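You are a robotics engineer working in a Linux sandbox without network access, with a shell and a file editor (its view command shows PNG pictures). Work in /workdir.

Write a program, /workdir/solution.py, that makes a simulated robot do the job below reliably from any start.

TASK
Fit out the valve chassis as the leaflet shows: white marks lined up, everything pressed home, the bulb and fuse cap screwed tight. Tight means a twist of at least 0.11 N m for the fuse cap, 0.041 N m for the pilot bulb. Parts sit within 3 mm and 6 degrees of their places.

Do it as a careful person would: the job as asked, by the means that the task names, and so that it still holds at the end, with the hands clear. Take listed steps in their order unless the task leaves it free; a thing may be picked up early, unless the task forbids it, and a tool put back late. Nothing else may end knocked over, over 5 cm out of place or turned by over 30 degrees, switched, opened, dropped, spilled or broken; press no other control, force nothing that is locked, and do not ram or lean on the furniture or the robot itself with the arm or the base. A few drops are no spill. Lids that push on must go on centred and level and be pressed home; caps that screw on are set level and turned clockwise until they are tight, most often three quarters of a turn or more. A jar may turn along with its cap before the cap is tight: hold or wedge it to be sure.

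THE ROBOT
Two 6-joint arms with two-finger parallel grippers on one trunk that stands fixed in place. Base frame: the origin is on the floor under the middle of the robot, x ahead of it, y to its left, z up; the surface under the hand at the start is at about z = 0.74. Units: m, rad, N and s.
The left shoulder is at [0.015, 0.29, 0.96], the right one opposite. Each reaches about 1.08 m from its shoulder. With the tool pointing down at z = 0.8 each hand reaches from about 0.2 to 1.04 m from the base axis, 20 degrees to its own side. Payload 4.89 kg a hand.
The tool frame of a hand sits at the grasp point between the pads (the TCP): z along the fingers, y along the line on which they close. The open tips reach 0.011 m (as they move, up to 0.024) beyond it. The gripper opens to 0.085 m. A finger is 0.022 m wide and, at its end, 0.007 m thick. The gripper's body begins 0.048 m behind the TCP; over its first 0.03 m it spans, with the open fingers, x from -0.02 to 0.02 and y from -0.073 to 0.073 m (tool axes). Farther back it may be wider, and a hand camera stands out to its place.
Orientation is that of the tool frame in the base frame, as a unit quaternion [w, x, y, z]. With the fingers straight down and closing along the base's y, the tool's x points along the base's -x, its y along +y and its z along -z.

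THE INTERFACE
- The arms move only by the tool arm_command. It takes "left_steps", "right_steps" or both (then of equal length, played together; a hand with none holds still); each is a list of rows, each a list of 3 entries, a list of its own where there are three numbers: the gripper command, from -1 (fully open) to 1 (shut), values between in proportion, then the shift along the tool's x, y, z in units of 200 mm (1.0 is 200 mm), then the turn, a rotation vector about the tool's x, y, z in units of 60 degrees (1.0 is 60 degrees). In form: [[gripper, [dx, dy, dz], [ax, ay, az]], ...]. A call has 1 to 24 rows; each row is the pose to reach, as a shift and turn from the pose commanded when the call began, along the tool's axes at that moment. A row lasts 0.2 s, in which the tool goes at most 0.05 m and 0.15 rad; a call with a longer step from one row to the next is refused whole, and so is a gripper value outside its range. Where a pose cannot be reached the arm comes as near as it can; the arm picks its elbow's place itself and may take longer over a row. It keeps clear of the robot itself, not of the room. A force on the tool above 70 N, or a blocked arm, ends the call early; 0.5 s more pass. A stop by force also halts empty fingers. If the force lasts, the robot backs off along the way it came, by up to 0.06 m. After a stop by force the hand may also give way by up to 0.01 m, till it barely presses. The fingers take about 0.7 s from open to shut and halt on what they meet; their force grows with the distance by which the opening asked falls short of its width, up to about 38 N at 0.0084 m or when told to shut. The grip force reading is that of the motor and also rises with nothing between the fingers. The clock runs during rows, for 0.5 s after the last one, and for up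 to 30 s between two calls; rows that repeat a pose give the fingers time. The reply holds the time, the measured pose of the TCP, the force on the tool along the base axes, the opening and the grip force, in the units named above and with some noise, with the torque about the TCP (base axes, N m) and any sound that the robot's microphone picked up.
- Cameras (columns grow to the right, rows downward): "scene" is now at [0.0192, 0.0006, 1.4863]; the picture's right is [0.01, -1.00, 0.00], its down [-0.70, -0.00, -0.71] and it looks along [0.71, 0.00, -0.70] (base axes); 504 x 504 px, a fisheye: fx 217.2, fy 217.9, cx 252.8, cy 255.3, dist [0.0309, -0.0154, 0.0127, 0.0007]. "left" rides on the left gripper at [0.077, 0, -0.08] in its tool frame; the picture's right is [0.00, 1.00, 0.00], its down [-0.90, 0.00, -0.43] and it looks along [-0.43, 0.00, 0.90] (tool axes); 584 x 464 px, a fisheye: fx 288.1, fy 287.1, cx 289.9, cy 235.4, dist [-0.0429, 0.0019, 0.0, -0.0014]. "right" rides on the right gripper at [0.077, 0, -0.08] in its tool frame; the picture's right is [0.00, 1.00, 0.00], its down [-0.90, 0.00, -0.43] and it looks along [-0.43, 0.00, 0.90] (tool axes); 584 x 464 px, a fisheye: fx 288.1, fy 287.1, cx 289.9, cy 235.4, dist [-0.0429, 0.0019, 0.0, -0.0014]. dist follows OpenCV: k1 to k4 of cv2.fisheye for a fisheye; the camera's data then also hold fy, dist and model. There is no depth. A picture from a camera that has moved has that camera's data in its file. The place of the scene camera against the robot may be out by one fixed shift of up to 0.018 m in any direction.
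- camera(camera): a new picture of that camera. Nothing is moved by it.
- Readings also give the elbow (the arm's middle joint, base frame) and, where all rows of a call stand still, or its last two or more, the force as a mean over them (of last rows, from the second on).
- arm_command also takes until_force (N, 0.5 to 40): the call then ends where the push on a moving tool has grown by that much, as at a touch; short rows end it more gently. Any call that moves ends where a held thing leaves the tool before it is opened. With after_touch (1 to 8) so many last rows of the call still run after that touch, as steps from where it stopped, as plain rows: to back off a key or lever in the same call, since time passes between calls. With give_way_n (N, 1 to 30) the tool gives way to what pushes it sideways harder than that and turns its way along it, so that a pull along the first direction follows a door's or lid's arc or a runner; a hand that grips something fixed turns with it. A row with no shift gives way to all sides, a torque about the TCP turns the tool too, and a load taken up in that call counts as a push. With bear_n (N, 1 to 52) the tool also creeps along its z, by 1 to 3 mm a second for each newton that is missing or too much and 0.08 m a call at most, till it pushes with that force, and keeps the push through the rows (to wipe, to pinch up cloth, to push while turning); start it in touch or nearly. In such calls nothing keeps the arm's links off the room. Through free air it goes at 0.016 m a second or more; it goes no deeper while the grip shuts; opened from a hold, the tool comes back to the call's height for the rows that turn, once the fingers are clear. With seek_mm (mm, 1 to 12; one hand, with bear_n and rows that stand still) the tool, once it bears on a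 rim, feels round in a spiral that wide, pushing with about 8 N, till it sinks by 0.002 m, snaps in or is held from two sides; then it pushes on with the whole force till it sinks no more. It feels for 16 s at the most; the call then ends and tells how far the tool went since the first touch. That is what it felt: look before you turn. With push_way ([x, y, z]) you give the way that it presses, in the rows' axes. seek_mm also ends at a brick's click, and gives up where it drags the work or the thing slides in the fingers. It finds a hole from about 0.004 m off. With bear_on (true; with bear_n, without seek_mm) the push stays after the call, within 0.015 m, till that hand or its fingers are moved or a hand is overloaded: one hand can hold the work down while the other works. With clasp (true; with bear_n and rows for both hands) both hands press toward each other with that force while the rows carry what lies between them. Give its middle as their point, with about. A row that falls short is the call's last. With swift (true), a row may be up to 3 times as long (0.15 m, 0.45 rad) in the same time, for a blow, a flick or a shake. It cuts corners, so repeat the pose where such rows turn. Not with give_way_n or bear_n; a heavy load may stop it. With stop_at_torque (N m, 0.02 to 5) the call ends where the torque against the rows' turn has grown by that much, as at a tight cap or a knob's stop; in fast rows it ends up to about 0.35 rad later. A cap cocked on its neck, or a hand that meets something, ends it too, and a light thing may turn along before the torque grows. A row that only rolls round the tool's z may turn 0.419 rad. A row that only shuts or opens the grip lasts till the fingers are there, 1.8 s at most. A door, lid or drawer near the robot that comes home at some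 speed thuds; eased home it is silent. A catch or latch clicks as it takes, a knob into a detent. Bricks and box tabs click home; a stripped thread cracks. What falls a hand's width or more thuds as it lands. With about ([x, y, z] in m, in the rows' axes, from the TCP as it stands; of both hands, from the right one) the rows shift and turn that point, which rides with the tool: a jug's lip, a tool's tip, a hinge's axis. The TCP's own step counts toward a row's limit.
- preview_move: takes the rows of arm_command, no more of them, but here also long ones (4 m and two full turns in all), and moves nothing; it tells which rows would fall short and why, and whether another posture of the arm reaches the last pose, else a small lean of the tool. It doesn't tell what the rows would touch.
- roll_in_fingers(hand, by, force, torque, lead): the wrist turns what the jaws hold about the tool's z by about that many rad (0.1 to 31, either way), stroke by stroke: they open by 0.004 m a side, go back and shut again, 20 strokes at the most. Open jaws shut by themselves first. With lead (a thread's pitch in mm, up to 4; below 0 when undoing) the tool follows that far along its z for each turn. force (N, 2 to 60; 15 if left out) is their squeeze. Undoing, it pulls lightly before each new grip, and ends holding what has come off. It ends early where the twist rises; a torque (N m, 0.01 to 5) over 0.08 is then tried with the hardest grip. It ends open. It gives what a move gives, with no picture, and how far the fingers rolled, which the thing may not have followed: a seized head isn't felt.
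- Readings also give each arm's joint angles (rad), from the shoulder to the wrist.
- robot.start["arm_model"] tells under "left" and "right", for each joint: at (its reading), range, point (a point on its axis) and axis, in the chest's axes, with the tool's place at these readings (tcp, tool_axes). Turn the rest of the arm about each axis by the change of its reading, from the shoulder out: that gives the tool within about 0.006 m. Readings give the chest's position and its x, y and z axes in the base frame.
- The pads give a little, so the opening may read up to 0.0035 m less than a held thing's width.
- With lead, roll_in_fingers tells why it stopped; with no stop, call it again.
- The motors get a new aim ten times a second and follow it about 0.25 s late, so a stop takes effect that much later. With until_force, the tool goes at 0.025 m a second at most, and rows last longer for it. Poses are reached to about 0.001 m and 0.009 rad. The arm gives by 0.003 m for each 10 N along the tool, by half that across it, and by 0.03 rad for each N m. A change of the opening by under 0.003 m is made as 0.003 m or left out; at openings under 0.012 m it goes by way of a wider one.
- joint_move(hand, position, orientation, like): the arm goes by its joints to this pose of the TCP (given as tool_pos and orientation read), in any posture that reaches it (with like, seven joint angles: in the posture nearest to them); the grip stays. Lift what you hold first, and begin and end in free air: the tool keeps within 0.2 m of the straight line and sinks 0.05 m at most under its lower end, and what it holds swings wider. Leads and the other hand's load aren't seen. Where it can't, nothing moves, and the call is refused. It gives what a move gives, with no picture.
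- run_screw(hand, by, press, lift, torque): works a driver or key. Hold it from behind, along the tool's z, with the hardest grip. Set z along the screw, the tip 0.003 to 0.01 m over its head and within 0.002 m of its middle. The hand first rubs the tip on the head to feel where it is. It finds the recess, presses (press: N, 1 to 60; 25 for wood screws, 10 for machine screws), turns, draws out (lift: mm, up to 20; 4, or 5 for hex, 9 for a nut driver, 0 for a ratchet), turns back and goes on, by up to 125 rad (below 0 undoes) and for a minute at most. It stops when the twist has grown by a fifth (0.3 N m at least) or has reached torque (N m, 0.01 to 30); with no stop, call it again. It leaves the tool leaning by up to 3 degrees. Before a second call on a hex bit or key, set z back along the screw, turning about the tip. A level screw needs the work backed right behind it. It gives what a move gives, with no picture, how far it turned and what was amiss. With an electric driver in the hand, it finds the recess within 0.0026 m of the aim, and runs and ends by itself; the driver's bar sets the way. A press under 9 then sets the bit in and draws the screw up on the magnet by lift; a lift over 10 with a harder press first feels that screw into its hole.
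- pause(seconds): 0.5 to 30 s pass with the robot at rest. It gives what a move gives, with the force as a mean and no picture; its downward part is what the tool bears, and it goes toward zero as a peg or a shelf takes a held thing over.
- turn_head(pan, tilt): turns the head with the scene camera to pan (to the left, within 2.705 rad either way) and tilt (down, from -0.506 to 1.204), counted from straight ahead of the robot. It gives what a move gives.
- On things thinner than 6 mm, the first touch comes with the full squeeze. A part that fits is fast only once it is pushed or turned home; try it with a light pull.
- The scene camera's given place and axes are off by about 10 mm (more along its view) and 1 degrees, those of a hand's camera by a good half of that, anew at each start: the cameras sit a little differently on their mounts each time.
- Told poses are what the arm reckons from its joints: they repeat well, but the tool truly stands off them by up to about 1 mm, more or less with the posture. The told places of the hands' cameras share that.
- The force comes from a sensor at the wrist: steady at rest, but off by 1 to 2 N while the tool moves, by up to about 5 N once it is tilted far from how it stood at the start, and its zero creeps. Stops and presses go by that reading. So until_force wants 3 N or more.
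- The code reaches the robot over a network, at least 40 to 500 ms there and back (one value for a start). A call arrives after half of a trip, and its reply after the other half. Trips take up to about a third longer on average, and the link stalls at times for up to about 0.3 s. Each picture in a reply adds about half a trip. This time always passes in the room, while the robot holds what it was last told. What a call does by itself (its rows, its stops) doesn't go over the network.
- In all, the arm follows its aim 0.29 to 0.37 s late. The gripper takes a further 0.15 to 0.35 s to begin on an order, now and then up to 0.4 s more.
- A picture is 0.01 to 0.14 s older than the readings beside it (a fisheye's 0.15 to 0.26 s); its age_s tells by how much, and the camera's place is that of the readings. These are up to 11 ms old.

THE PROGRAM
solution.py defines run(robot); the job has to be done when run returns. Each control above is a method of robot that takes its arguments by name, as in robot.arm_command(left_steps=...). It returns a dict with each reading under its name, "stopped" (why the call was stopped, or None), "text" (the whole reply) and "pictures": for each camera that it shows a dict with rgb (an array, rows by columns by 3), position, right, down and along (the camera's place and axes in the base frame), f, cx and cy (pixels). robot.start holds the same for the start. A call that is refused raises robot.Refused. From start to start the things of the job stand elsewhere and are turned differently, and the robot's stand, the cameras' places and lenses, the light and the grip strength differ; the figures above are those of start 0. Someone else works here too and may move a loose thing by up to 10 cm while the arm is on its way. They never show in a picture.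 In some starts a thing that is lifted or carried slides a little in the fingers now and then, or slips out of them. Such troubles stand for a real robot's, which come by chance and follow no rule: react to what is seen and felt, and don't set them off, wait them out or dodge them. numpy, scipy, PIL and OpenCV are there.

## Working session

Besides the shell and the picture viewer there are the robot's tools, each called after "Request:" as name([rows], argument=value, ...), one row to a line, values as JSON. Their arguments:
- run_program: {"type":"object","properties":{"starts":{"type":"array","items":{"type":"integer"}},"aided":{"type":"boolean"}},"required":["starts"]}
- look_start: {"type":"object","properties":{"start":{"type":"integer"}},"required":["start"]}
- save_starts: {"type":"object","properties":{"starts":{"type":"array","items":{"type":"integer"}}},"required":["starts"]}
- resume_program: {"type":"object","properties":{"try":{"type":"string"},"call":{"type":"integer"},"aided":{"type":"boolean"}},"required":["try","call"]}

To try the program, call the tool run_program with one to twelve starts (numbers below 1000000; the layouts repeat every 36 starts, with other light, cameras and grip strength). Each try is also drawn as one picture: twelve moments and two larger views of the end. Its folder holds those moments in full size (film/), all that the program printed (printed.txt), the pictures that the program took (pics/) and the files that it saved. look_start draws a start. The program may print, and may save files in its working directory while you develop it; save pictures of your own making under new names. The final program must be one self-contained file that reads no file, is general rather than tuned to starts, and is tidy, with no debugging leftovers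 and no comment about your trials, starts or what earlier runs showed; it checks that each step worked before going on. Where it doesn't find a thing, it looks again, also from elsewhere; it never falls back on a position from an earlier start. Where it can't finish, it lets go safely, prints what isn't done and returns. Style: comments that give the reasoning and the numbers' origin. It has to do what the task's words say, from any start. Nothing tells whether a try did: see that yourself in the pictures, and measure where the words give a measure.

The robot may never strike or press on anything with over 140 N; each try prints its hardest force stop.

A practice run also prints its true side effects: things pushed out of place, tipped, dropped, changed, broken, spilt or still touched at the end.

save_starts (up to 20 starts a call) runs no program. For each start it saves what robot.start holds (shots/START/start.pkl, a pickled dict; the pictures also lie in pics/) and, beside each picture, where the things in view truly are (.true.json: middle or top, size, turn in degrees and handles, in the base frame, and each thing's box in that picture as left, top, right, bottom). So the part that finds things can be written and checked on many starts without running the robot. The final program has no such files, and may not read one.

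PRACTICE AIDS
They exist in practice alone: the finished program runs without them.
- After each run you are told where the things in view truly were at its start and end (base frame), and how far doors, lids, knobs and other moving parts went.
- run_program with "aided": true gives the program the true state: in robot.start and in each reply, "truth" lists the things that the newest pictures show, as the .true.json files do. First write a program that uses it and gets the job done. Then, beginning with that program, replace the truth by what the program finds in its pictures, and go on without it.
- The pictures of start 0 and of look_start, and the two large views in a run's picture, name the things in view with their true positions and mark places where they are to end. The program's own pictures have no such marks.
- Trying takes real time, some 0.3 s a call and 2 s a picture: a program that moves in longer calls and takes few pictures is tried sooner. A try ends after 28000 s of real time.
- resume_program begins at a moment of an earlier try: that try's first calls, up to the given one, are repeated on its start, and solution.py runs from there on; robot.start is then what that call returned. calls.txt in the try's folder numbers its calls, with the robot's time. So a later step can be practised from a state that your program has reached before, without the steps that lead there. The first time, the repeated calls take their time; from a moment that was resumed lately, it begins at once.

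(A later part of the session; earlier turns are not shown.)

```bash
cd /workdir && cat src/00_head* src/10_geometry* src/20_robot_model* src/30_things*
```

```text
"""Fit out the valve chassis as its leaflet shows.

The two hand cameras are calibrated on the chassis, and every part on the bench is found by
fitting its shape to the pictures. Then, in the leaflet's order, each part is picked up, measured
in the hand by the other hand's camera (its white mark too), handed over until it is held by its
top, and felt into its seat. It is pressed until it snaps or screwed until the twist stops the
wrist, and a touch on its top checks that it is home. After a trouble the program looks again and
goes on from what it finds.
"""

import itertools
from collections import Counter
from functools import cached_property, lru_cache
from typing import NamedTuple

import cv2
import numpy as np
from scipy import ndimage
from scipy.spatial.transform import Rotation
from scipy.stats import qmc

MM = 0.001
DEG = np.pi / 180
X, Y, Z = np.eye(3)
CORNERS = np.array(list(itertools.product((-1, 1), repeat=3)))
ROLLS = np.arange(0, 360, 15) * DEG
RANDOM = np.random.default_rng(0)


# ---------------------------------------------------------------- geometry
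# Poses are 4 x 4 matrices. These helpers also take whole stacks of them.

def norm(v):
    return np.linalg.norm(v, axis=-1)


def unit(v):
    v = np.asarray(v, float)
    return v / np.maximum(norm(v), 1e-12)[..., None]


def turn(vector):
    """Rotation matrix of a rotation vector."""
    vector = np.array(vector, float)
    return Rotation.from_rotvec(vector.reshape(-1, 3)).as_matrix().reshape(vector.shape[:-1] + (3, 3))


def turn_of(T):
    """Rotation vector of a pose or a rotation matrix."""
    R = T[..., :3, :3]
    return Rotation.from_matrix(R.reshape(-1, 3, 3)).as_rotvec().reshape(R.shape[:-1])


def pose(p=(0, 0, 0), R=np.eye(3)):
    p = np.asarray(p, float)
    T = np.zeros(np.broadcast_shapes(p.shape[:-1], R.shape[:-2]) + (4, 4))
    T[..., :3, :3], T[..., :3, 3], T[..., 3, 3] = R, p, 1
    return T


def spin(axis, angle):
    return pose(R=turn(np.multiply.outer(angle, axis)))


def nudge(x):
    """Pose from six numbers: a shift and a rotation vector."""
    return pose(x[..., :3], turn(x[..., 3:6]))


def inv(T):
    return np.linalg.inv(T)


def place(T, points):
    """Points (n, 3) carried by the pose or poses T."""
    return points @ np.swapaxes(T[..., :3, :3], -1, -2) + T[..., None, :3, 3]


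def axes(z, x):
    """Rotation with this z axis and its x axis as near to x as can be."""
    z = unit(z)
    x = unit(x - z * np.sum(z * x, -1, keepdims=True))
    z = np.broadcast_to(z, x.shape)
    return np.stack([x, np.cross(z, x), z], -1)


def level(heading):
    return np.stack([np.cos(heading), np.sin(heading), np.zeros_like(heading)], -1)


def grid(*values):
    """All combinations of the values, one flat array for each."""
    return [g.ravel() for g in np.meshgrid(*values, indexing="ij")]


def angle_between(a, b):
    return np.arccos(np.clip(np.sum(unit(a) * unit(b), -1), -1, 1))


def between(a, b, shares):
    """Poses on the straight way from a to b."""
    step = inv(a) @ b
    return a @ pose(np.outer(shares, step[:3, 3]), turn(np.outer(shares, turn_of(step))))


def backed(tools, distance):
    return tools @ pose(-Z * distance)


# ---------------------------------------------------------------- shapes
# One description of each thing serves to find it, to measure it and to keep clear of it.

class Solid(NamedTuple):
    """A box, or (with radii at its lower and upper end) a cone frustum about its z."""
    colour: str
    T: np.ndarray
    half: np.ndarray
    radii: tuple = None
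    rims: tuple = (True, True)  # whether the edges round each end show; a box may lack its upright ones

    def radius(self, z):
        return np.mean(self.radii) + (self.radii[1] - self.radii[0]) * z / (2 * self.half[2])

    def gap(self, points):
        """Signed distance of the points from the surface."""
        p = (points - self.T[:3, 3]) @ self.T[:3, :3]
        if self.radii:
            h = self.half[2]
            d = np.stack([np.hypot(p[..., 0], p[..., 1]) - self.radius(np.clip(p[..., 2], -h, h)),
                          np.abs(p[..., 2]) - h], -1)
        else:
            d = np.abs(p) - self.half
        return norm(np.maximum(d, 0)) + np.minimum(d.max(-1), 0)

    def hit(self, eye, rays, grow):
        """Distance along each ray to the solid, grown by that much; infinite where it misses."""
        o, d = (eye - self.T[:3, 3]) @ self.T[:3, :3], rays @ self.T[:3, :3]
        d = np.where(np.abs(d) < 1e-9, 1e-9, d)
        half = np.maximum(self.half + grow, 0)
        ends = np.stack([(-half - o) / d, (half - o) / d])
        near, far = ends.min(0).max(1), ends.max(0).min(1)
        if self.radii:
            a, b = np.sum(d[:, :2] ** 2, 1), d[:, :2] @ o[:2]
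            root = b * b - a * (o[:2] @ o[:2] - max(min(self.radii) + grow, 0) ** 2)
            chord = np.sqrt(np.maximum(root, 0))
            near, far = np.maximum(near, (-b - chord) / a), np.minimum(far, (-b + chord) / a)
        return np.where((near < far) & (near > 0), near, np.inf)

    def faces(self):
        """Areas of the side and the two ends, or of the box's six faces."""
        x, y, z = self.half
        if self.radii:
            r0, r1 = self.radii
            return np.pi * np.array([(r0 + r1) * np.hypot(2 * z, r1 - r0), r0 * r0, r1 * r1])
        return 4 * np.repeat([y * z, x * z, x * y], 2)

    def on_face(self, face, u, v):
        """Points and normals on a face, for u and v between 0 and 1."""
        if not self.radii:
            normal = np.eye(3)[face // 2] * (1 if face % 2 else -1) + np.zeros((len(u), 1))
            p = np.insert(np.stack([2 * u - 1, 2 * v - 1], 1), face // 2, 0, 1)
            p = (p + normal) * self.half
        elif face == 0:
            z, out = (2 * v - 1) * self.half[2], level(2 * np.pi * u)
            p = out * self.radius(z)[:, None] + np.outer(z, Z)
            normal = unit(out * 2 * self.half[2] + Z * (self.radii[0] - self.radii[1]))
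        else:
            normal = Z * (1 if face == 2 else -1) + np.zeros((len(u), 1))
            p = level(2 * np.pi * u) * np.sqrt(v)[:, None] * self.radii[face - 1] + normal * self.half[2]
        return place(self.T, p), normal @ self.T[:3, :3].T

    def outline(self, eye, step):
        """Points and tangents along the edges and, seen from eye, along the limbs."""
        def spaced(length, least):
            n = max(least, int(length / step))
            return (np.arange(n) + 0.5) / n

        lines, found = [], []
        if self.radii:
            o, h = (eye - self.T[:3, 3]) @ self.T[:3, :3], self.half[2]
            for r, z, shows in zip(self.radii, (-h, h), self.rims):
                if shows:
                    out = level(2 * np.pi * spaced(2 * np.pi * r, 12))
                    found.append((out * r + Z * z, np.cross(Z, out)))
            cosine = self.radius(o[2]) / np.hypot(o[0], o[1])
            if abs(cosine) < 1 and h > 0.5 * MM:
                for side in (-1, 1):
                    out = level(np.arctan2(o[1], o[0]) + side * np.arccos(cosine))
                    lines.append((out * self.radii[0] - Z * h, out * self.radii[1] + Z * h))
        else:
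            lines = [(a * self.half, b * self.half) for a, b in itertools.combinations(CORNERS, 2)
                     if np.sum(a != b) == 1 and norm((a - b) * self.half) > 2.5 * MM
                     and (all(self.rims) or a[2] == b[2])]
        for a, b in lines:
            along = spaced(norm(b - a), 2)[:, None]
            found.append((a + along * (b - a), unit(b - a) + 0 * along))
        if not found:
            return np.zeros((0, 3)), np.zeros((0, 3))
        points, tangents = map(np.vstack, zip(*found))
        return place(self.T, points), tangents @ self.T[:3, :3].T


def box(colour, xs, ys, zs, T=np.eye(4)):
    """A box between these limits, in mm."""
    limits = np.array([xs, ys, zs]) * MM
    return Solid(colour, T @ pose(limits.mean(1)), np.ptp(limits, axis=1) / 2)


def rod(colour, zs, radius, at=(0, 0), top_radius=None, rims=(True, True)):
    """An upright cylinder or frustum, in mm."""
    radii = (radius * MM, (top_radius or radius) * MM)
    half = np.array([max(radii), max(radii), (zs[1] - zs[0]) * MM / 2])
    return Solid(colour, pose(np.array([*at, np.mean(zs)]) * MM), half, radii, rims)


def lathe(colour, *profile):
    """Frustums through the (z, radius) points of a smooth profile, in mm."""
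    last = len(profile) - 2
    return [rod(colour, (a[0], b[0]), a[1], top_radius=b[1], rims=(i == 0, i == last))
            for i, (a, b) in enumerate(zip(profile, profile[1:]))]


def bar(a, b, half_x, half_y):
    """A box from point a to point b, in mm, with its x near the frame's."""
    a, b = np.array(a, float), np.array(b, float)
    return box("robot", (-half_x, half_x), (-half_y, half_y), (0, norm(b - a)), pose(a * MM, axes(b - a, X)))


class Shape:
    def __init__(self, *solids):
        self.solids = solids
        self.centres = np.array([s.T[:3, 3] for s in solids])
        self.sizes = np.array([norm(s.half) for s in solids])
        corners = np.array([place(s.T, s.half * CORNERS) for s in solids])
        self.lows, self.highs = corners.min(1), corners.max(1)

    def gap(self, points, within):
        """Distance of each point from the shape, or `within` if that is less."""
        gaps = np.full(points.shape[:-1], float(within))
        near = np.all((points > self.lows.min(0) - within) & (points < self.highs.max(0) + within), -1)
        if near.any():
            p = points[near]
            close = np.all((self.highs > p.min(0) - within) & (self.lows < p.max(0) + within), 1)
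            gaps[near] = np.min([gaps[near]] + [s.gap(p) for s in itertools.compress(self.solids, close)], 0)
        return gaps

    @cached_property
    def hull(self):
        """Points on the edges and faces: enough of them to test for contact."""
        edges = np.vstack([s.outline(Y, 6 * MM)[0] for s in self.solids])
        return np.vstack([edges[self.gap(edges, MM) > -0.2 * MM], self.skin[0][:int(self.skin[3] / (15 * MM) ** 2)]])

    def hits(self, eye, rays, grow=0.0):
        """For each solid: the rays that pass near it and their distances to it."""
        for solid, centre, size in zip(self.solids, self.centres, self.sizes + abs(grow)):
            d = centre - eye
            cone = np.sqrt(d @ d - size * size) if d @ d > size * size else -np.inf
            near = np.flatnonzero(rays @ d.astype(rays.dtype) > cone)
            if len(near):
                yield solid, near, solid.hit(eye, rays[near], grow)

    @cached_property
    def skin(self):
        """Evenly spread points of the outer surface: places, normals, colours, and their whole area.

        They come from a Halton sequence, so that the first few hundred are evenly spread too."""
        faces = [(s, f) for s in self.solids for f in range(len(s.faces()))]
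        bounds = np.cumsum(np.concatenate([[0]] + [s.faces() for s in self.solids]))
        u, v = qmc.Halton(2, scramble=False).random(3000).T
        v = v * bounds[-1]
        points, normals, colours = np.zeros((len(u), 3)), np.zeros((len(u), 3)), np.zeros(len(u), int)
        for (solid, face), low, high in zip(faces, bounds, bounds[1:]):
            on = (v >= low) & (v < high)
            points[on], normals[on] = solid.on_face(face, u[on], (v[on] - low) / (high - low))
            colours[on] = COLOUR[solid.colour]
        outer = self.gap(points + normals * 0.05 * MM, MM) > 0
        return (points[outer].astype(np.float32), normals[outer].astype(np.float32), colours[outer],
                bounds[-1] * outer.mean())


class Thing:
    """A shape at a pose in the room."""

    def __init__(self, name, shape, T):
        self.name, self.shape, self.T = name, shape, T
        self.marked = False  # whether its white mark or its hole has been seen, so that it's known which way it points

    @property
    def middle(self):
        return place(self.T, (self.shape.lows.min(0) + self.shape.highs.max(0))[None] / 2)[0]

    def gap(self, points, within):
        return self.shape.gap((points - self.T[:3, 3]) @ self.T[:3, :3], within)

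    def hits(self, eye, rays, grow=0.0):
        R = self.T[:3, :3]
        return self.shape.hits((eye - self.T[:3, 3]) @ R, rays @ R.astype(rays.dtype), grow)


# ---------------------------------------------------------------- the robot's body
# Link lengths and joint ranges are those of robot.start["arm_model"]; the ranges are narrowed
# so that the elbow and the wrist stay clear of their stretched (singular) postures, and the
# camera of its own forearm.

SIDE = {"left": 1, "right": -1}
UPPER_ARM, FOREARM, WRIST_OFFSET, WRIST, HAND = 0.425, 0.392, 0.134, 0.100, 0.242
JOINT_LOW = np.array([-1.5, -1.0, 0.30, 0.3, 0.25, -2.93])
JOINT_HIGH = np.array([1.3, 1.75, 2.65, 4.5, 2.38, 2.93])
FULL_OPENING = 0.085


def shoulder(hand):
    return np.array([0.06, 0.42 * SIDE[hand], 0.96])


def forward(hand, q):
    """Tool pose at the joint angles q, and the ends of the arm's links as (a, b, radius)."""
    s = SIDE[hand]
    swing, lift, elbow, pitch, yaw, roll = np.moveaxis(q, -1, 0)[..., None]
    out = level(-s * swing[..., 0])
    inward = -s * np.cross(Z, out)
    slope = lift + elbow - pitch
    ahead, down = out * np.cos(slope) - Z * np.sin(slope), -Z * np.cos(slope) - out * np.sin(slope)
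    knee = shoulder(hand) + UPPER_ARM * (np.sin(lift) * out + np.cos(lift) * Z)
    cuff = knee + FOREARM * (np.sin(lift + elbow) * out + np.cos(lift + elbow) * Z)
    bend = cuff + WRIST_OFFSET * inward
    wrist = bend + WRIST * ahead
    z = down * np.sin(yaw) + inward * np.cos(yaw)
    x = -ahead * np.cos(roll) + s * np.cross(z, ahead) * np.sin(roll)
    # The robot's own guard keeps the other wrist well off the upper arm and the elbow, so these get 25 mm more.
    links = [(shoulder(hand) + 0.138 * inward, knee + 0.138 * inward, 0.085),
             (knee - 0.02 * inward, knee + 0.16 * inward, 0.09), (knee, cuff, 0.048),
             (cuff - 0.02 * inward, bend, 0.048), (bend - 0.02 * ahead, wrist, 0.048),
             (wrist - 0.02 * z, wrist + 0.085 * z, 0.046)]
    return pose(wrist + HAND * z, axes(z, x)), links


def inverse(hand, T):
    """Joint angles, elbow up, for the tool poses T; NaN where the arm can't take them."""
    s, z = SIDE[hand], T[..., :3, 2]
    wrist = T[..., :3, 3] - HAND * z - shoulder(hand)
    with np.errstate(invalid="ignore", divide="ignore"):
        heading = np.arctan2(wrist[..., 1], wrist[..., 0]) + s * np.arcsin(WRIST_OFFSET / norm(wrist[..., :2]))
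        out = level(heading)
        yaw = np.arccos(np.clip(np.sum(z * -s * np.cross(Z, out), -1), -1, 1))
        slope = np.arctan2(-np.sum(z * out, -1), -z[..., 2])
        ahead = out * np.cos(slope)[..., None] - Z * np.sin(slope)[..., None]
        r, h = np.sum((wrist - WRIST * ahead) * out, -1), (wrist - WRIST * ahead)[..., 2]
        elbow = np.arccos((r * r + h * h - UPPER_ARM ** 2 - FOREARM ** 2) / (2 * UPPER_ARM * FOREARM))
        lift = np.arctan2(r, h) - np.arctan2(FOREARM * np.sin(elbow), UPPER_ARM + FOREARM * np.cos(elbow))
        x = T[..., :3, 0]
        roll = s * np.arctan2(np.sum(np.cross(ahead, x) * z, -1), -np.sum(ahead * x, -1))
        return np.stack([-s * heading, lift, elbow, lift + elbow - slope, yaw, roll], -1)


def room_in_joints(q):
    """How far the joint nearest to a limit is from it; negative beyond it or out of reach."""
    return np.nan_to_num(np.minimum(q - JOINT_LOW, JOINT_HIGH - q).min(-1), nan=-1.0)


def tip_reach(opening):
    """How far the finger tips stand beyond the TCP: they swing on 57.5 mm links (11 to 24 mm)."""
    return np.sqrt(0.0575 ** 2 - (0.037 - (FULL_OPENING - opening) / 2) ** 2) - 0.033


@lru_cache(maxsize=None)
def hand_shape(opening_mm):
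    """The gripper in its tool frame, from the task's figures and from side views of it."""
    y, tip = opening_mm / 2, tip_reach(opening_mm * MM) / MM
    swing = np.arcsin((y - 5.5) / 57.5)
    crank = np.array([30.6 + 31.5 * np.cos(0.57 - swing), -83.5 + 31.5 * np.sin(0.57 - swing)])
    solids = [box("robot", (-19, 19), (-38, 38), (-100, -75)), box("robot", (-19, 19), (-18, 18), (-75, -56)),
              rod("robot", (-160, -96), 39), box("robot", (-52, -26), (-16, 16), (-116, -80)),
              bar((35, 0, -117), (72, 0, -100), 6, 8), bar((89, 0, -107), (77, 0, -80), 15, 15)]
    for s in (-1, 1):
        solids += [box("robot", (-11, 11), sorted((s * y, s * (y + 7))), (tip - 38, tip)),
                   box("robot", (-7.5, 7.5), sorted((s * (y + 7), s * (y + 13))), (tip - 46, tip - 6.5)),
                   bar((0, s * (y + 2), tip - 42), (0, s * (y + 31), tip - 53), 13.5, 6),
                   bar((0, s * 13, -78), (0, s * (y + 7), tip - 42), 19.5, 6),
                   bar((0, s * (y + 25), tip - 49), (0, s * crank[0], crank[1] - 4), 13.5, 6.5),
                   bar((0, s * 30, -84), (0, s * crank[0], crank[1]), 13.5, 7)]
    return Shape(*solids)


def gripper(opening):
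    return hand_shape(int(round(np.clip(opening, 0, FULL_OPENING) / MM)))


# ---------------------------------------------------------------- the things of the job
# Sizes in mm, measured in close pictures. A part's frame has its origin at the end that goes
# in first, z along the part and -y toward its white mark.

BENCH_TOP = 0.74
DECK, SOCKET_TOP = 40, 54.5


def plug(colour, radius, top):
    return [rod("pins", (2, 14), 9.3, rims=(False, False)), rod(colour, (0, 14), 3.9, rims=(True, False)),
            rod(colour, (14, top), radius)]


def rounded(colour, half, radius, zs):
    """A square prism with rounded upright edges."""
    flat = half - radius
    cross = [box(colour, (-x, x), (-y, y), zs) for x, y in ((half, flat), (flat, half))]
    corners = [rod(colour, zs, radius, at) for at in itertools.product((-flat, flat), repeat=2)]
    return [solid._replace(rims=(False, False)) for solid in cross + corners]


SHAPES = {
    "rectifier": Shape(*plug("red", 16, 30), *lathe("glass", (30, 14), (47, 16.8), (64, 19.5), (72, 18), (84, 13)),
                       *lathe("mirror", (84, 13), (96, 12), (103, 5))),
    "capacitor": Shape(*plug("black", 15.5, 26), rod("blue", (26, 83), 16), rod("mirror", (83, 84), 14)),
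    "output valve": Shape(*plug("black", 16, 30), rod("glass", (30, 86), 14.5),
                          *lathe("mirror", (86, 14.5), (92.5, 10.5), (95, 3))),
    "small valve": Shape(*plug("yellow", 14.5, 30), rod("glass", (30, 67), 13),
                         *lathe("mirror", (67, 13), (73.5, 9.5), (76, 3))),
    "coil": Shape(*plug("black", 14, 20), *rounded("copper", 16, 4, (20, 76)),
                  *[box("label", (-x, x), (-y, y), (40, 58)) for x, y in ((12, 16.1), (16.1, 12))]),
    "can": Shape(rod("dark", (0, 0.3), 18), rod("silver", (0.3, 80.7), 19), rod("sheen", (80.7, 81), 18),
                 rod("dark", (81, 81.1), 5.5, rims=(False, True))),
    "bulb": Shape(rod("brass", (0, 9), 4), *lathe("opal", (9, 6), (23.5, 6), (27, 4.3))),
    "fuse": Shape(rod("silver", (0, 6.5), 3.1), rod("steel", (6.5, 25.5), 3.1), rod("silver", (25.5, 32), 3.1)),
    "hood": Shape(rod("maroon", (0, 0.3), 8.5), rod("lacquer", (0.3, 3), 10.5), rod("lacquer", (3, 34), 10)),
    "fuse cap": Shape(rod("black", (0, 21), 10)),
    "small knob": Shape(rod("dark", (0, 0.2), 3.2), rod("brown", (0.2, 17.8), 12.5), rod("brass", (17.8, 18), 7.3)),
    "tuning knob": Shape(rod("dark", (0, 0.2), 3.2), rod("ivory", (0.2, 17.8), 16.7), rod("brass", (17.8, 18), 9.8)),
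}

# Places on the chassis: x to the right and y to the back of one who reads its labels.
PLAIN_SOCKETS = [(-62, 66), (0, 66), (62, 66), (124, 66), (-62, 0), (62, 0)]
SKIRTED_SOCKETS = [(-124, 0), (0, 0), (124, 0)]
FUSE_HOLDER, LAMP_HOLDER, SHAFTS = (-128, -66), (-68, -66), [(0, -66), (62, -66), (124, -66)]


def chassis_solids():
    yield box("side", (-166, 166), (-98, 98), (0, DECK - 0.5))
    yield box("deck", (-166, 166), (-98, 98), (DECK - 0.5, DECK))
    for x, y in PLAIN_SOCKETS + SKIRTED_SOCKETS:
        if (x, y) in SKIRTED_SOCKETS:
            yield rod("deck", (DECK, SOCKET_TOP - 2), 17, (x, y))
        yield rod("socket", (SOCKET_TOP - 2 if (x, y) in SKIRTED_SOCKETS else DECK, SOCKET_TOP), 17, (x, y))
        yield rod("black", (SOCKET_TOP, SOCKET_TOP + 0.1), 4.3, (x, y), rims=(False, True))
        yield box("paper", (x - 1.75, x + 1.75), (y - 16.9, y - 9.9), (SOCKET_TOP, SOCKET_TOP + 0.3))
    yield box("black", (-156, -92), (50, 75), (DECK, 94.5))
    yield box("yellow", (-143, -104), (37, 88), (48, 86))
    yield rod("black", (DECK, 61), 7, FUSE_HOLDER)
    yield rod("black", (DECK, 43), 11, LAMP_HOLDER)
    yield rod("steel", (43, 55.5), 8.2, LAMP_HOLDER)
    for at in SHAFTS:
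        yield rod("brass", (DECK, 42), 7, at)
        yield rod("steel", (42, 55.5), 2.7, at)


SHAPES["chassis"] = Shape(*chassis_solids())
SHAPES["rack"] = Shape(box("wood", (-93, 93), (-93, 93), (0, 20)),
                       *[rod("hole", (20, 20.1), 10.5, at, rims=(False, True))
                         for at in itertools.product((-62, 0, 62), repeat=2)])
SHAPES["board"] = Shape(box("wood", (-93, 93), (-93, 93), (0, 16)))
FUSE_WELL = np.array([-66, 61.5, 4]) * MM  # the floor of the board's well for the fuse
# An A3 sheet that leans back by 19 degrees on a like sheet; x points away from the reader. It is
# found by its face. After that its pixels are ignored, and it is given a wide berth.
SHAPES["leaflet"] = Shape(box("paper", (0, 1), (-210, 210), (0, 297), spin(Y, 19 * DEG)))
LEAFLET_STAND = Shape(*[box("room", (-8, 8), (-220, 220), (0, 307), pose(X * x * MM, turn(Y * lean * DEG)))
                        for x, lean in ((0, 19), (194, -19))], box("room", (10, 190), (-220, 220), (0, 20)))


def length_of(name):
    return max(s.T[2, 3] + s.half[2] for s in SHAPES[name].solids)


class Hole(NamedTuple):
    """Radii in mm: one within the hole, and two between which its rim lies."""
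    middle: float
    inner: float
    outer: float
    contrast: float  # log of rim over middle; halfway between what the two ends show


class Kind(NamedTuple):
    """How a part is held and where it ends, in mm; heights are those of its foot over the bench."""
    depths: tuple  # how far down from its top the finger tips go, to put it in
    hold: float  # the length over which the pads should hold it
    rim: float  # height at which it meets its seat if it is off the middle
    inside: float  # below this height it has found its way in
    home: float
    funnel: float = 0  # depth of the chamfer that leads it in
    over: float = 0  # height of the part that it goes over
    pins: float = 0  # length of its pins; parts with pins are keyed and marked
    hole: Hole = None  # where only a hole tells its ends apart
    snaps: bool = True
    torque: float = 0  # N m at which a screwed part is tight
    lean: float = 22  # degrees; a grasp that leans so far from its axis is as bad as one more hand-over


# A plug's spigot goes 3.5 mm into the socket before its key decides; it is in once it is 5 mm down.
PLUG = dict(rim=SOCKET_TOP, inside=SOCKET_TOP - 5, home=41, pins=14)
KNOB = Kind((11, 8, 6.5), 9, rim=55.5, inside=50, home=44, funnel=3.5, hole=Hole(1.5, 4.5, 6, 0.6))
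KINDS = {
    "rectifier": Kind((48, 44), 12, **PLUG),
    "capacitor": Kind((24, 17), 18, **PLUG),
    "output valve": Kind((30, 23), 18, **PLUG),
    "small valve": Kind((27, 21), 16, **PLUG),
    "coil": Kind((22, 15), 18, **PLUG),
    "can": Kind((22, 15), 18, rim=SOCKET_TOP, inside=48, home=DECK, over=117, hole=Hole(4, 10, 15, 0.95)),
    "bulb": Kind((14, 11, 8), 8, rim=55.5, inside=53.3, home=47.3, snaps=False, torque=0.041, lean=45),
    "fuse": Kind((9, 7), 8, rim=61, inside=46, home=DECK, funnel=3, snaps=False),
    "hood": Kind((18, 12, 9), 12, rim=55.5, inside=51, home=45, over=74.5, hole=Hole(4, 8, 9.3, 0.6)),
    "fuse cap": Kind((12, 9, 7), 9, rim=61, inside=58.8, home=53.5, over=72, hole=Hole(5, 7.5, 8.5, 0.35),
                     snaps=False, torque=0.11, lean=7.5),
    "small knob": KNOB,
    "tuning knob": KNOB,
}

# The leaflet's steps, in its order.
JOB = [("rectifier", (-62, 66)), ("capacitor", (0, 66)), ("output valve", (62, 66)), ("output valve", (124, 66)),
       *[("small valve", at) for at in SKIRTED_SOCKETS], ("coil", (-62, 0)), ("coil", (62, 0)),
       *[("can", at) for at in SKIRTED_SOCKETS], ("bulb", LAMP_HOLDER), ("fuse", FUSE_HOLDER),
       ("hood", LAMP_HOLDER), ("fuse cap", FUSE_HOLDER),
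       ("small knob", SHAFTS[0]), ("small knob", SHAFTS[1]), ("tuning knob", SHAFTS[2])]
```

```bash
cd /workdir && cat src/40_views* src/45_colours*
```

```text
# ---------------------------------------------------------------- pictures

class View:
    """A hand camera's picture, with where that hand stood and what of the robot may be in it."""

    def __init__(self, picture, hand, tool, mount, body, holder=None):
        self.rgb = np.asarray(picture["rgb"])
        self.focal = np.array([picture["f"], picture["fy"]], np.float32)
        self.centre = np.array([picture["cx"], picture["cy"]], np.float32)
        self.dist = [float(k) for k in picture["dist"]]
        self.hand, self.tool, self.camera, self.body = hand, tool, tool @ mount, body
        self.holder = holder  # the other hand's tool pose

    def stretch(self, angle):
        k, a2 = self.dist, angle * angle
        return 1 + a2 * (k[0] + a2 * (k[1] + a2 * (k[2] + a2 * k[3])))

    def pixels(self, p):
        """Fisheye projection of points in the camera's frame."""
        r = np.sqrt(p[..., 0] ** 2 + p[..., 1] ** 2) + 1e-9
        angle = np.minimum(np.arctan2(r, p[..., 2]), 1.4)
        return p[..., :2] * (angle * self.stretch(angle) / r)[..., None] * self.focal + self.centre

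    def inside(self, uv):
        """The picture ends at its frame and at the lens's image circle."""
        height, width = self.rgb.shape[:2]
        u, v = uv[..., 0], uv[..., 1]
        return ((u > 1) & (u < width - 2) & (v > 1) & (v < height - 2)
                & ((u - self.centre[0]) ** 2 + (v - self.centre[1]) ** 2 < (width / 2 - 8) ** 2))

    def sample(self, uv):
        return cv2.remap(self.rgb.astype(np.float32), uv.astype(np.float32), None, cv2.INTER_LINEAR)


def unhidden(eye, points, solid_things, body):
    """Which points the eye sees. Things are shrunk a little, as the points lie on them; the robot is grown."""
    distance = norm(points - eye)
    rays, seen = (points - eye) / distance[:, None], np.ones(len(points), bool)
    for things, grow in ((solid_things, -0.25 * MM), (body, 1.5 * MM)):
        for thing in things:
            for _, near, depth in thing.hits(eye, rays, grow):
                seen[near[depth < distance[near]]] = False
    return seen


def find_edges(view, uv, normals, reach, slide):
    """For outline points: how far along its normal the picture's edge lies (px), and how clear it is.

    With slide, the outline as a whole may first move by that many pixels to where it fits best."""
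    steps = np.arange(-(reach + 1.5 * slide) - 1, reach + 1.5 * slide + 1.01, 0.5)
    tangents = normals[:, ::-1] * [-1, 1]
    across = uv[:, None] + steps[:, None] * normals[:, None]
    profile = sum(view.sample(across + k * tangents[:, None]) for k in (-1, 0, 1)) / 3
    slope = norm(ndimage.gaussian_filter1d(profile, 1.6, axis=1, order=1))
    clear = slope / (slope + 0.03 * profile.mean(2) + 2.0)
    expected = np.zeros(len(uv))
    if slide:
        shifts = np.stack(grid(*[np.arange(-slide, slide + 1.0)] * 2), 1)
        index = np.rint((shifts @ normals.T - steps[0]) * 2).astype(int)
        soft = ndimage.gaussian_filter1d(clear ** 2, reach / 2, axis=1)
        expected = normals @ shifts[soft[np.arange(len(uv)), index].sum(1).argmax()]
    peak = np.zeros(slope.shape, bool)
    peak[:, 1:-1] = (slope[:, 1:-1] >= slope[:, :-2]) & (slope[:, 1:-1] > slope[:, 2:])
    merit = peak * clear * np.maximum(1 - ((steps - expected[:, None]) / (reach + 0.5)) ** 2, 0)
    best, rows = np.clip(merit.argmax(1), 1, len(steps) - 2), np.arange(len(uv))
    before, at, after = (slope[rows, best + k] for k in (-1, 0, 1))
    offset = steps[best] + 0.25 * (before - after) / np.minimum(before - 2 * at + after, -1e-6)
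    found = merit[rows, best] > 0
    return np.where(found, offset, 0), np.where(found, clear[rows, best], 0)


# Glass shows only a faint outline, a ring of pins has no smooth one, and not each face of a coil has its label.
EDGE_TRUST = {"glass": 0.25, "mirror": 0.5, "pins": 0, "label": 0}


class EdgeFit(NamedTuple):
    x: np.ndarray
    support: np.ndarray  # for each view: the share of the outline that lies on an edge


def fit_edges(views, shape, locate, spread, slide, reaches=(4, 3, 2, 1.5), step=3 * MM, others=()):
    """Least squares on edges: the numbers x that lay the shape's outline on the pictures' edges.

    locate(x, view) gives the poses of the camera and of the shape; x = 0 is the first guess and
    spread its uncertainty. Edges are searched anew, and nearer by, in each round."""
    def seen(x, view, points):
        camera, T = locate(x, view)
        return view.pixels(place(inv(camera) @ T, points))

    def misfit(x):
        return np.concatenate([np.sum((seen(x, v, points) - goal) * normals, 1)
                               for v, points, goal, normals, *_ in matches])

    x, spread = np.zeros(len(spread)), np.asarray(spread)
    for reach in reaches:
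        matches = []
        for view in views:
            camera, T = locate(x, view)
            eye = (inv(T) @ camera)[:3, 3]
            lines = [s.outline(eye, step) for s in shape.solids]
            trust = np.repeat([EDGE_TRUST.get(s.colour, 1) for s in shape.solids], [len(line[0]) for line in lines])
            points, tangents = map(np.vstack, zip(*lines))
            keep = (trust > 0) & view.inside(seen(x, view, points)) & unhidden(
                camera[:3, 3], place(T, points), [Thing("", shape, T), *others], view.body)
            points, tangents = points[keep], tangents[keep]
            if len(points) < 8:
                continue
            uv = seen(x, view, points)
            normals = unit(seen(x, view, points + 0.1 * MM * tangents) - uv)[:, ::-1] * [-1, 1]
            offset, clear = find_edges(view, uv, normals, reach, slide)
            matches.append((view, points, uv + offset[:, None] * normals, normals, clear ** 2, trust[keep]))
        if not matches:
            return EdgeFit(x, np.zeros(1))
        clear, trust = np.concatenate([m[4:] for m in matches], 1)
        for scale in (reach + slide, reach / 2, reach / 4, reach / 4):
            r = misfit(x)
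            J = np.stack([(misfit(x + 1e-5 * e) - r) / 1e-5 for e in np.eye(len(x))], 1)
            weight = trust * clear / (1 + (r / scale) ** 2)
            x = x - np.linalg.solve(J.T * weight @ J + np.diag(spread ** -2.0), J.T * weight @ r + x / spread ** 2)
        slide = 0
    good = np.split((np.abs(misfit(x)) < 0.8) & (clear > 0.1), np.cumsum([len(m[1]) for m in matches])[:-1])
    return EdgeFit(x, np.array([np.average(g, weights=m[5]) for g, m in zip(good, matches)]))


# ---------------------------------------------------------------- finding things by their colours
# Each material as the cameras see it once the picture is scaled to give the bench its usual
# colour: a shaded and a lit sample, and the scatter about the line between them (in log units).

BENCH_COLOUR = np.array([70.0, 90.0, 115.0])
COLOURS = {
    "room": ((70, 78, 78), (190, 195, 190), 0.12),
    "robot": ((10, 10, 10), (90, 90, 90), 0.15),
    "bench": ((54, 70, 90), (89, 112, 141), 0.035),
    "wood": ((140, 114, 77), (209, 173, 121), 0.035),
    "hole": ((18, 10, 3), (83, 65, 39), 0.092),
    "deck": ((115, 121, 115), (246, 250, 249), 0.035),
    "side": ((20, 28, 36), (73, 81, 84), 0.059),
    "socket": ((37, 28, 23), (94, 84, 81), 0.054),
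    "paper": ((60, 60, 56), (270, 262, 250), 0.06),
    "black": ((8, 9, 10), (57, 61, 63), 0.075),
    "dark": ((2, 3, 3), (57, 66, 74), 0.094),
    "red": ((71, 15, 12), (155, 73, 66), 0.166),
    "maroon": ((18, -1, -1), (77, 17, 16), 0.244),
    "yellow": ((96, 73, 30), (232, 185, 93), 0.140),
    "blue": ((10, 27, 81), (64, 92, 174), 0.138),
    "copper": ((40, 17, 7), (255, 147, 64), 0.244),
    "label": ((110, 50, 20), (255, 250, 240), 0.25),
    "glass": ((17, 21, 23), (87, 89, 93), 0.111),
    "mirror": ((15, 19, 24), (112, 120, 126), 0.128),
    "sheen": ((25, 28, 30), (250, 250, 250), 0.07),
    "pins": ((38, 39, 39), (164, 167, 170), 0.101),
    "silver": ((80, 87, 89), (253, 255, 258), 0.046),
    "steel": ((77, 63, 44), (223, 214, 202), 0.051),
    "brass": ((131, 101, 31), (300, 273, 133), 0.122),
    "opal": ((120, 123, 113), (272, 271, 255), 0.038),
    "ivory": ((89, 87, 72), (332, 321, 281), 0.047),
    "lacquer": ((109, 11, 8), (207, 74, 71), 0.181),
    "brown": ((14, 8, 6), (135, 107, 74), 0.191),
}
COLOUR = {name: i for i, name in enumerate(COLOURS)}
LEVELS = 56
# The most that a pixel can tell against a material: little, if it shows what is behind or around it.
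DOUBT = np.array([{"glass": -0.5, "mirror": -0.3, "pins": -1.0}.get(name, -2.5) for name in COLOURS], np.float32)


def log_colour(rgb):
    return np.log(np.asarray(rgb, float) + 10)


@lru_cache(maxsize=None)
def colour_tables():
    """Log likelihood of each colour code for each material, as a thing's own and as its background.

    The tails are heavy (Student's t), for highlights and print. A background may also be
    covered by any other thing, so that a neighbour's pixels favour no one."""
    low, high = log_colour([0, 300])
    codes = np.stack(grid(*[np.linspace(low, high, LEVELS)] * 3), 1)
    own = []
    for shaded, lit, scatter in COLOURS.values():
        shaded, lit = log_colour(shaded), log_colour(lit)
        cov = np.outer(lit - shaded, lit - shaded) / 7 + np.eye(3) * scatter ** 2
        d = codes - (shaded + lit) / 2
        own.append(-0.5 * np.log(np.linalg.det(cov)) - 4 * np.log1p(np.sum(d @ np.linalg.inv(cov) * d, 1) / 5))
    own = np.array(own, np.float32)
    return own, np.log(0.85 * np.exp(own) + 0.15 * np.exp(own).mean(0))


@lru_cache(maxsize=4)
def ray_grid(size, focal, centre, dist):
    """The ray of each block of 2 x 2 pixels, in the camera's frame."""
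    v, u = grid(np.arange(0.5, size[0], 2), np.arange(0.5, size[1], 2))
    d = (np.stack([u, v], 1) - centre) / focal
    angles = np.linspace(0, 1.4, 200)
    angle = np.interp(norm(d), angles * np.polyval([*dist[::-1], 1], angles ** 2), angles)
    return np.c_[unit(d) * np.sin(angle)[:, None], np.cos(angle)].astype(np.float32)


class Sight:
    """A view set against the things known so far: for each pixel, what should lie there and how far off."""

    def __init__(self, view, things, with_room=False):
        self.view, self.eye, self.things = view, view.camera[:3, 3], []
        self.height, self.width = view.rgb.shape[:2]
        self.rays = ray_grid(view.rgb.shape[:2], tuple(view.focal), tuple(view.centre),
                             tuple(view.dist)) @ view.camera[:3, :3].T.astype(np.float32)
        v, u = grid(np.arange(0, self.height, 2), np.arange(0, self.width, 2))
        self.depth = np.where(view.inside(np.stack([u, v], 1)), 9.0, 0.0).astype(np.float32)
        self.material = np.full(len(self.depth), COLOUR["room"], np.uint8)
        for thing in view.body:
            self.add(thing, 2.5 * MM)
        for thing in things:
            self.add(thing, (-5 if thing.name == "bench" else 0.5) * MM)
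        if not with_room:
            self.depth[self.material == COLOUR["room"]] = 0
        # Exposure and colour cast differ from picture to picture; the blue bench tells both.
        rgb = view.rgb[::2, ::2].reshape(-1, 3).astype(float)
        open_bench = (self.material == COLOUR["bench"]) & (self.depth > 0) & (self.depth < 0.7)
        blue = rgb[open_bench & (rgb[:, 2] > 1.25 * rgb[:, 0] + 5) & (rgb[:, 2] < 2.4 * rgb[:, 0])]
        gain = BENCH_COLOUR / np.median(blue, 0) if len(blue) > 300 else np.ones(3)
        low, high = log_colour([0, 300])
        smooth = cv2.GaussianBlur(view.rgb.astype(np.float32), (0, 0), 0.6)
        steps = np.rint((log_colour(smooth * gain) - low) / (high - low) * (LEVELS - 1)).clip(0, LEVELS - 1)
        self.code = (steps @ [LEVELS ** 2, LEVELS, 1]).astype(np.int32).ravel()

    def add(self, thing, grow=0.0):
        self.things.append(thing)
        for solid, near, depth in thing.hits(self.eye, self.rays, grow):
            front = depth < self.depth[near]
            self.depth[near[front]], self.material[near[front]] = depth[front], COLOUR[solid.colour]

    def evidence(self, p, colours):
        """For points in the camera's frame: whether they show, and the log odds of those materials there."""
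        uv = self.view.pixels(p) + 0.5
        u = uv[..., 0].astype(np.int32).clip(0, self.width - 1)
        v = uv[..., 1].astype(np.int32).clip(0, self.height - 1)
        block, code = (v >> 1) * (self.width // 2) + (u >> 1), self.code[v * self.width + u]
        own, background = colour_tables()
        shows = np.sqrt(np.einsum("...i,...i", p, p)) < self.depth[block] + 3 * MM
        return shows, (own[colours, code] - background[self.material[block], code]).clip(-2.5, 2.0)

    def weigh(self, shape, T, samples):
        """The solid angle that each sample of the shape's skin fills at the poses T, and its evidence."""
        points, normals, colours = (a[:samples] for a in shape.skin[:3])
        seen_from = (inv(self.view.camera) @ T).astype(np.float32)
        p = place(seen_from, points)
        normals = normals @ np.swapaxes(seen_from[..., :3, :3], -1, -2)
        facing = -np.einsum("...i,...i", p, normals)
        shows, odds = self.evidence(p, colours)
        silver = colours == COLOUR["silver"]
        if silver.any():
            # Where polished metal mirrors the ground, as a standing can's side does, it may have any colour.
            shows &= ~silver | (odds > 0) | ((p + 2 * facing[..., None] * normals) @ self.view.camera[2, :3] > 0)
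        areas = np.maximum(facing, 0) * shows * (shape.skin[3] / len(points))
        return areas / np.einsum("...i,...i", p, p) ** 1.5, np.maximum(odds, DOUBT[colours])

    def faces(self, point):
        return bool(self.view.inside(self.view.pixels(place(inv(self.view.camera), point[None])))[0])


def merit(sights, shape, T, samples):
    """Sum of the evidence over all pixels that the shape would cover."""
    return sum(np.sum(np.prod(s.weigh(shape, T, samples), 0), -1) for s in sights)


def likeness(sights, shape, T):
    """Mean evidence over the shape (up to 2; over 1 for the right thing), and the pixels that it rests on."""
    weights, odds = np.concatenate([s.weigh(shape, T, 1500) for s in sights], -1)
    return float(weights @ odds / max(weights.sum(), 1e-9)), float(weights.sum() * sights[0].view.focal[0] ** 2)


def halo(sights, shape, T):
    """Mean evidence just outside the shape's outline: high where it is only a piece of something larger."""
    points, normals, colours = (a[:1500] for a in shape.skin[:3])
    total, count = 0.0, 1e-9
    for sight in sights:
        seen_from = inv(sight.view.camera) @ T
        p = place(seen_from, points + 4 * MM * normals)
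        grazing = np.abs(np.sum(unit(p) * (normals @ seen_from[:3, :3].T), 1)) < 0.3
        shows, odds = sight.evidence(p, colours)
        weight = grazing * shows / np.sum(p * p, 1)
        total, count = total + weight @ odds, count + weight.sum()
    return total / count


def climb(value, x, spread, rounds, batch=48):
    """Cross-entropy search for a maximum near x: sample, keep the best, narrow."""
    x, spread = np.array(x, float), np.array(spread, float)
    for _ in range(rounds):
        xs = x + spread * RANDOM.standard_normal((batch, len(x)))
        xs[0] = x
        best = xs[np.argsort(value(xs))[-batch // 6:]]
        x, spread = best.mean(0), 0.5 * spread + 0.5 * best.std(0)
    return x
```

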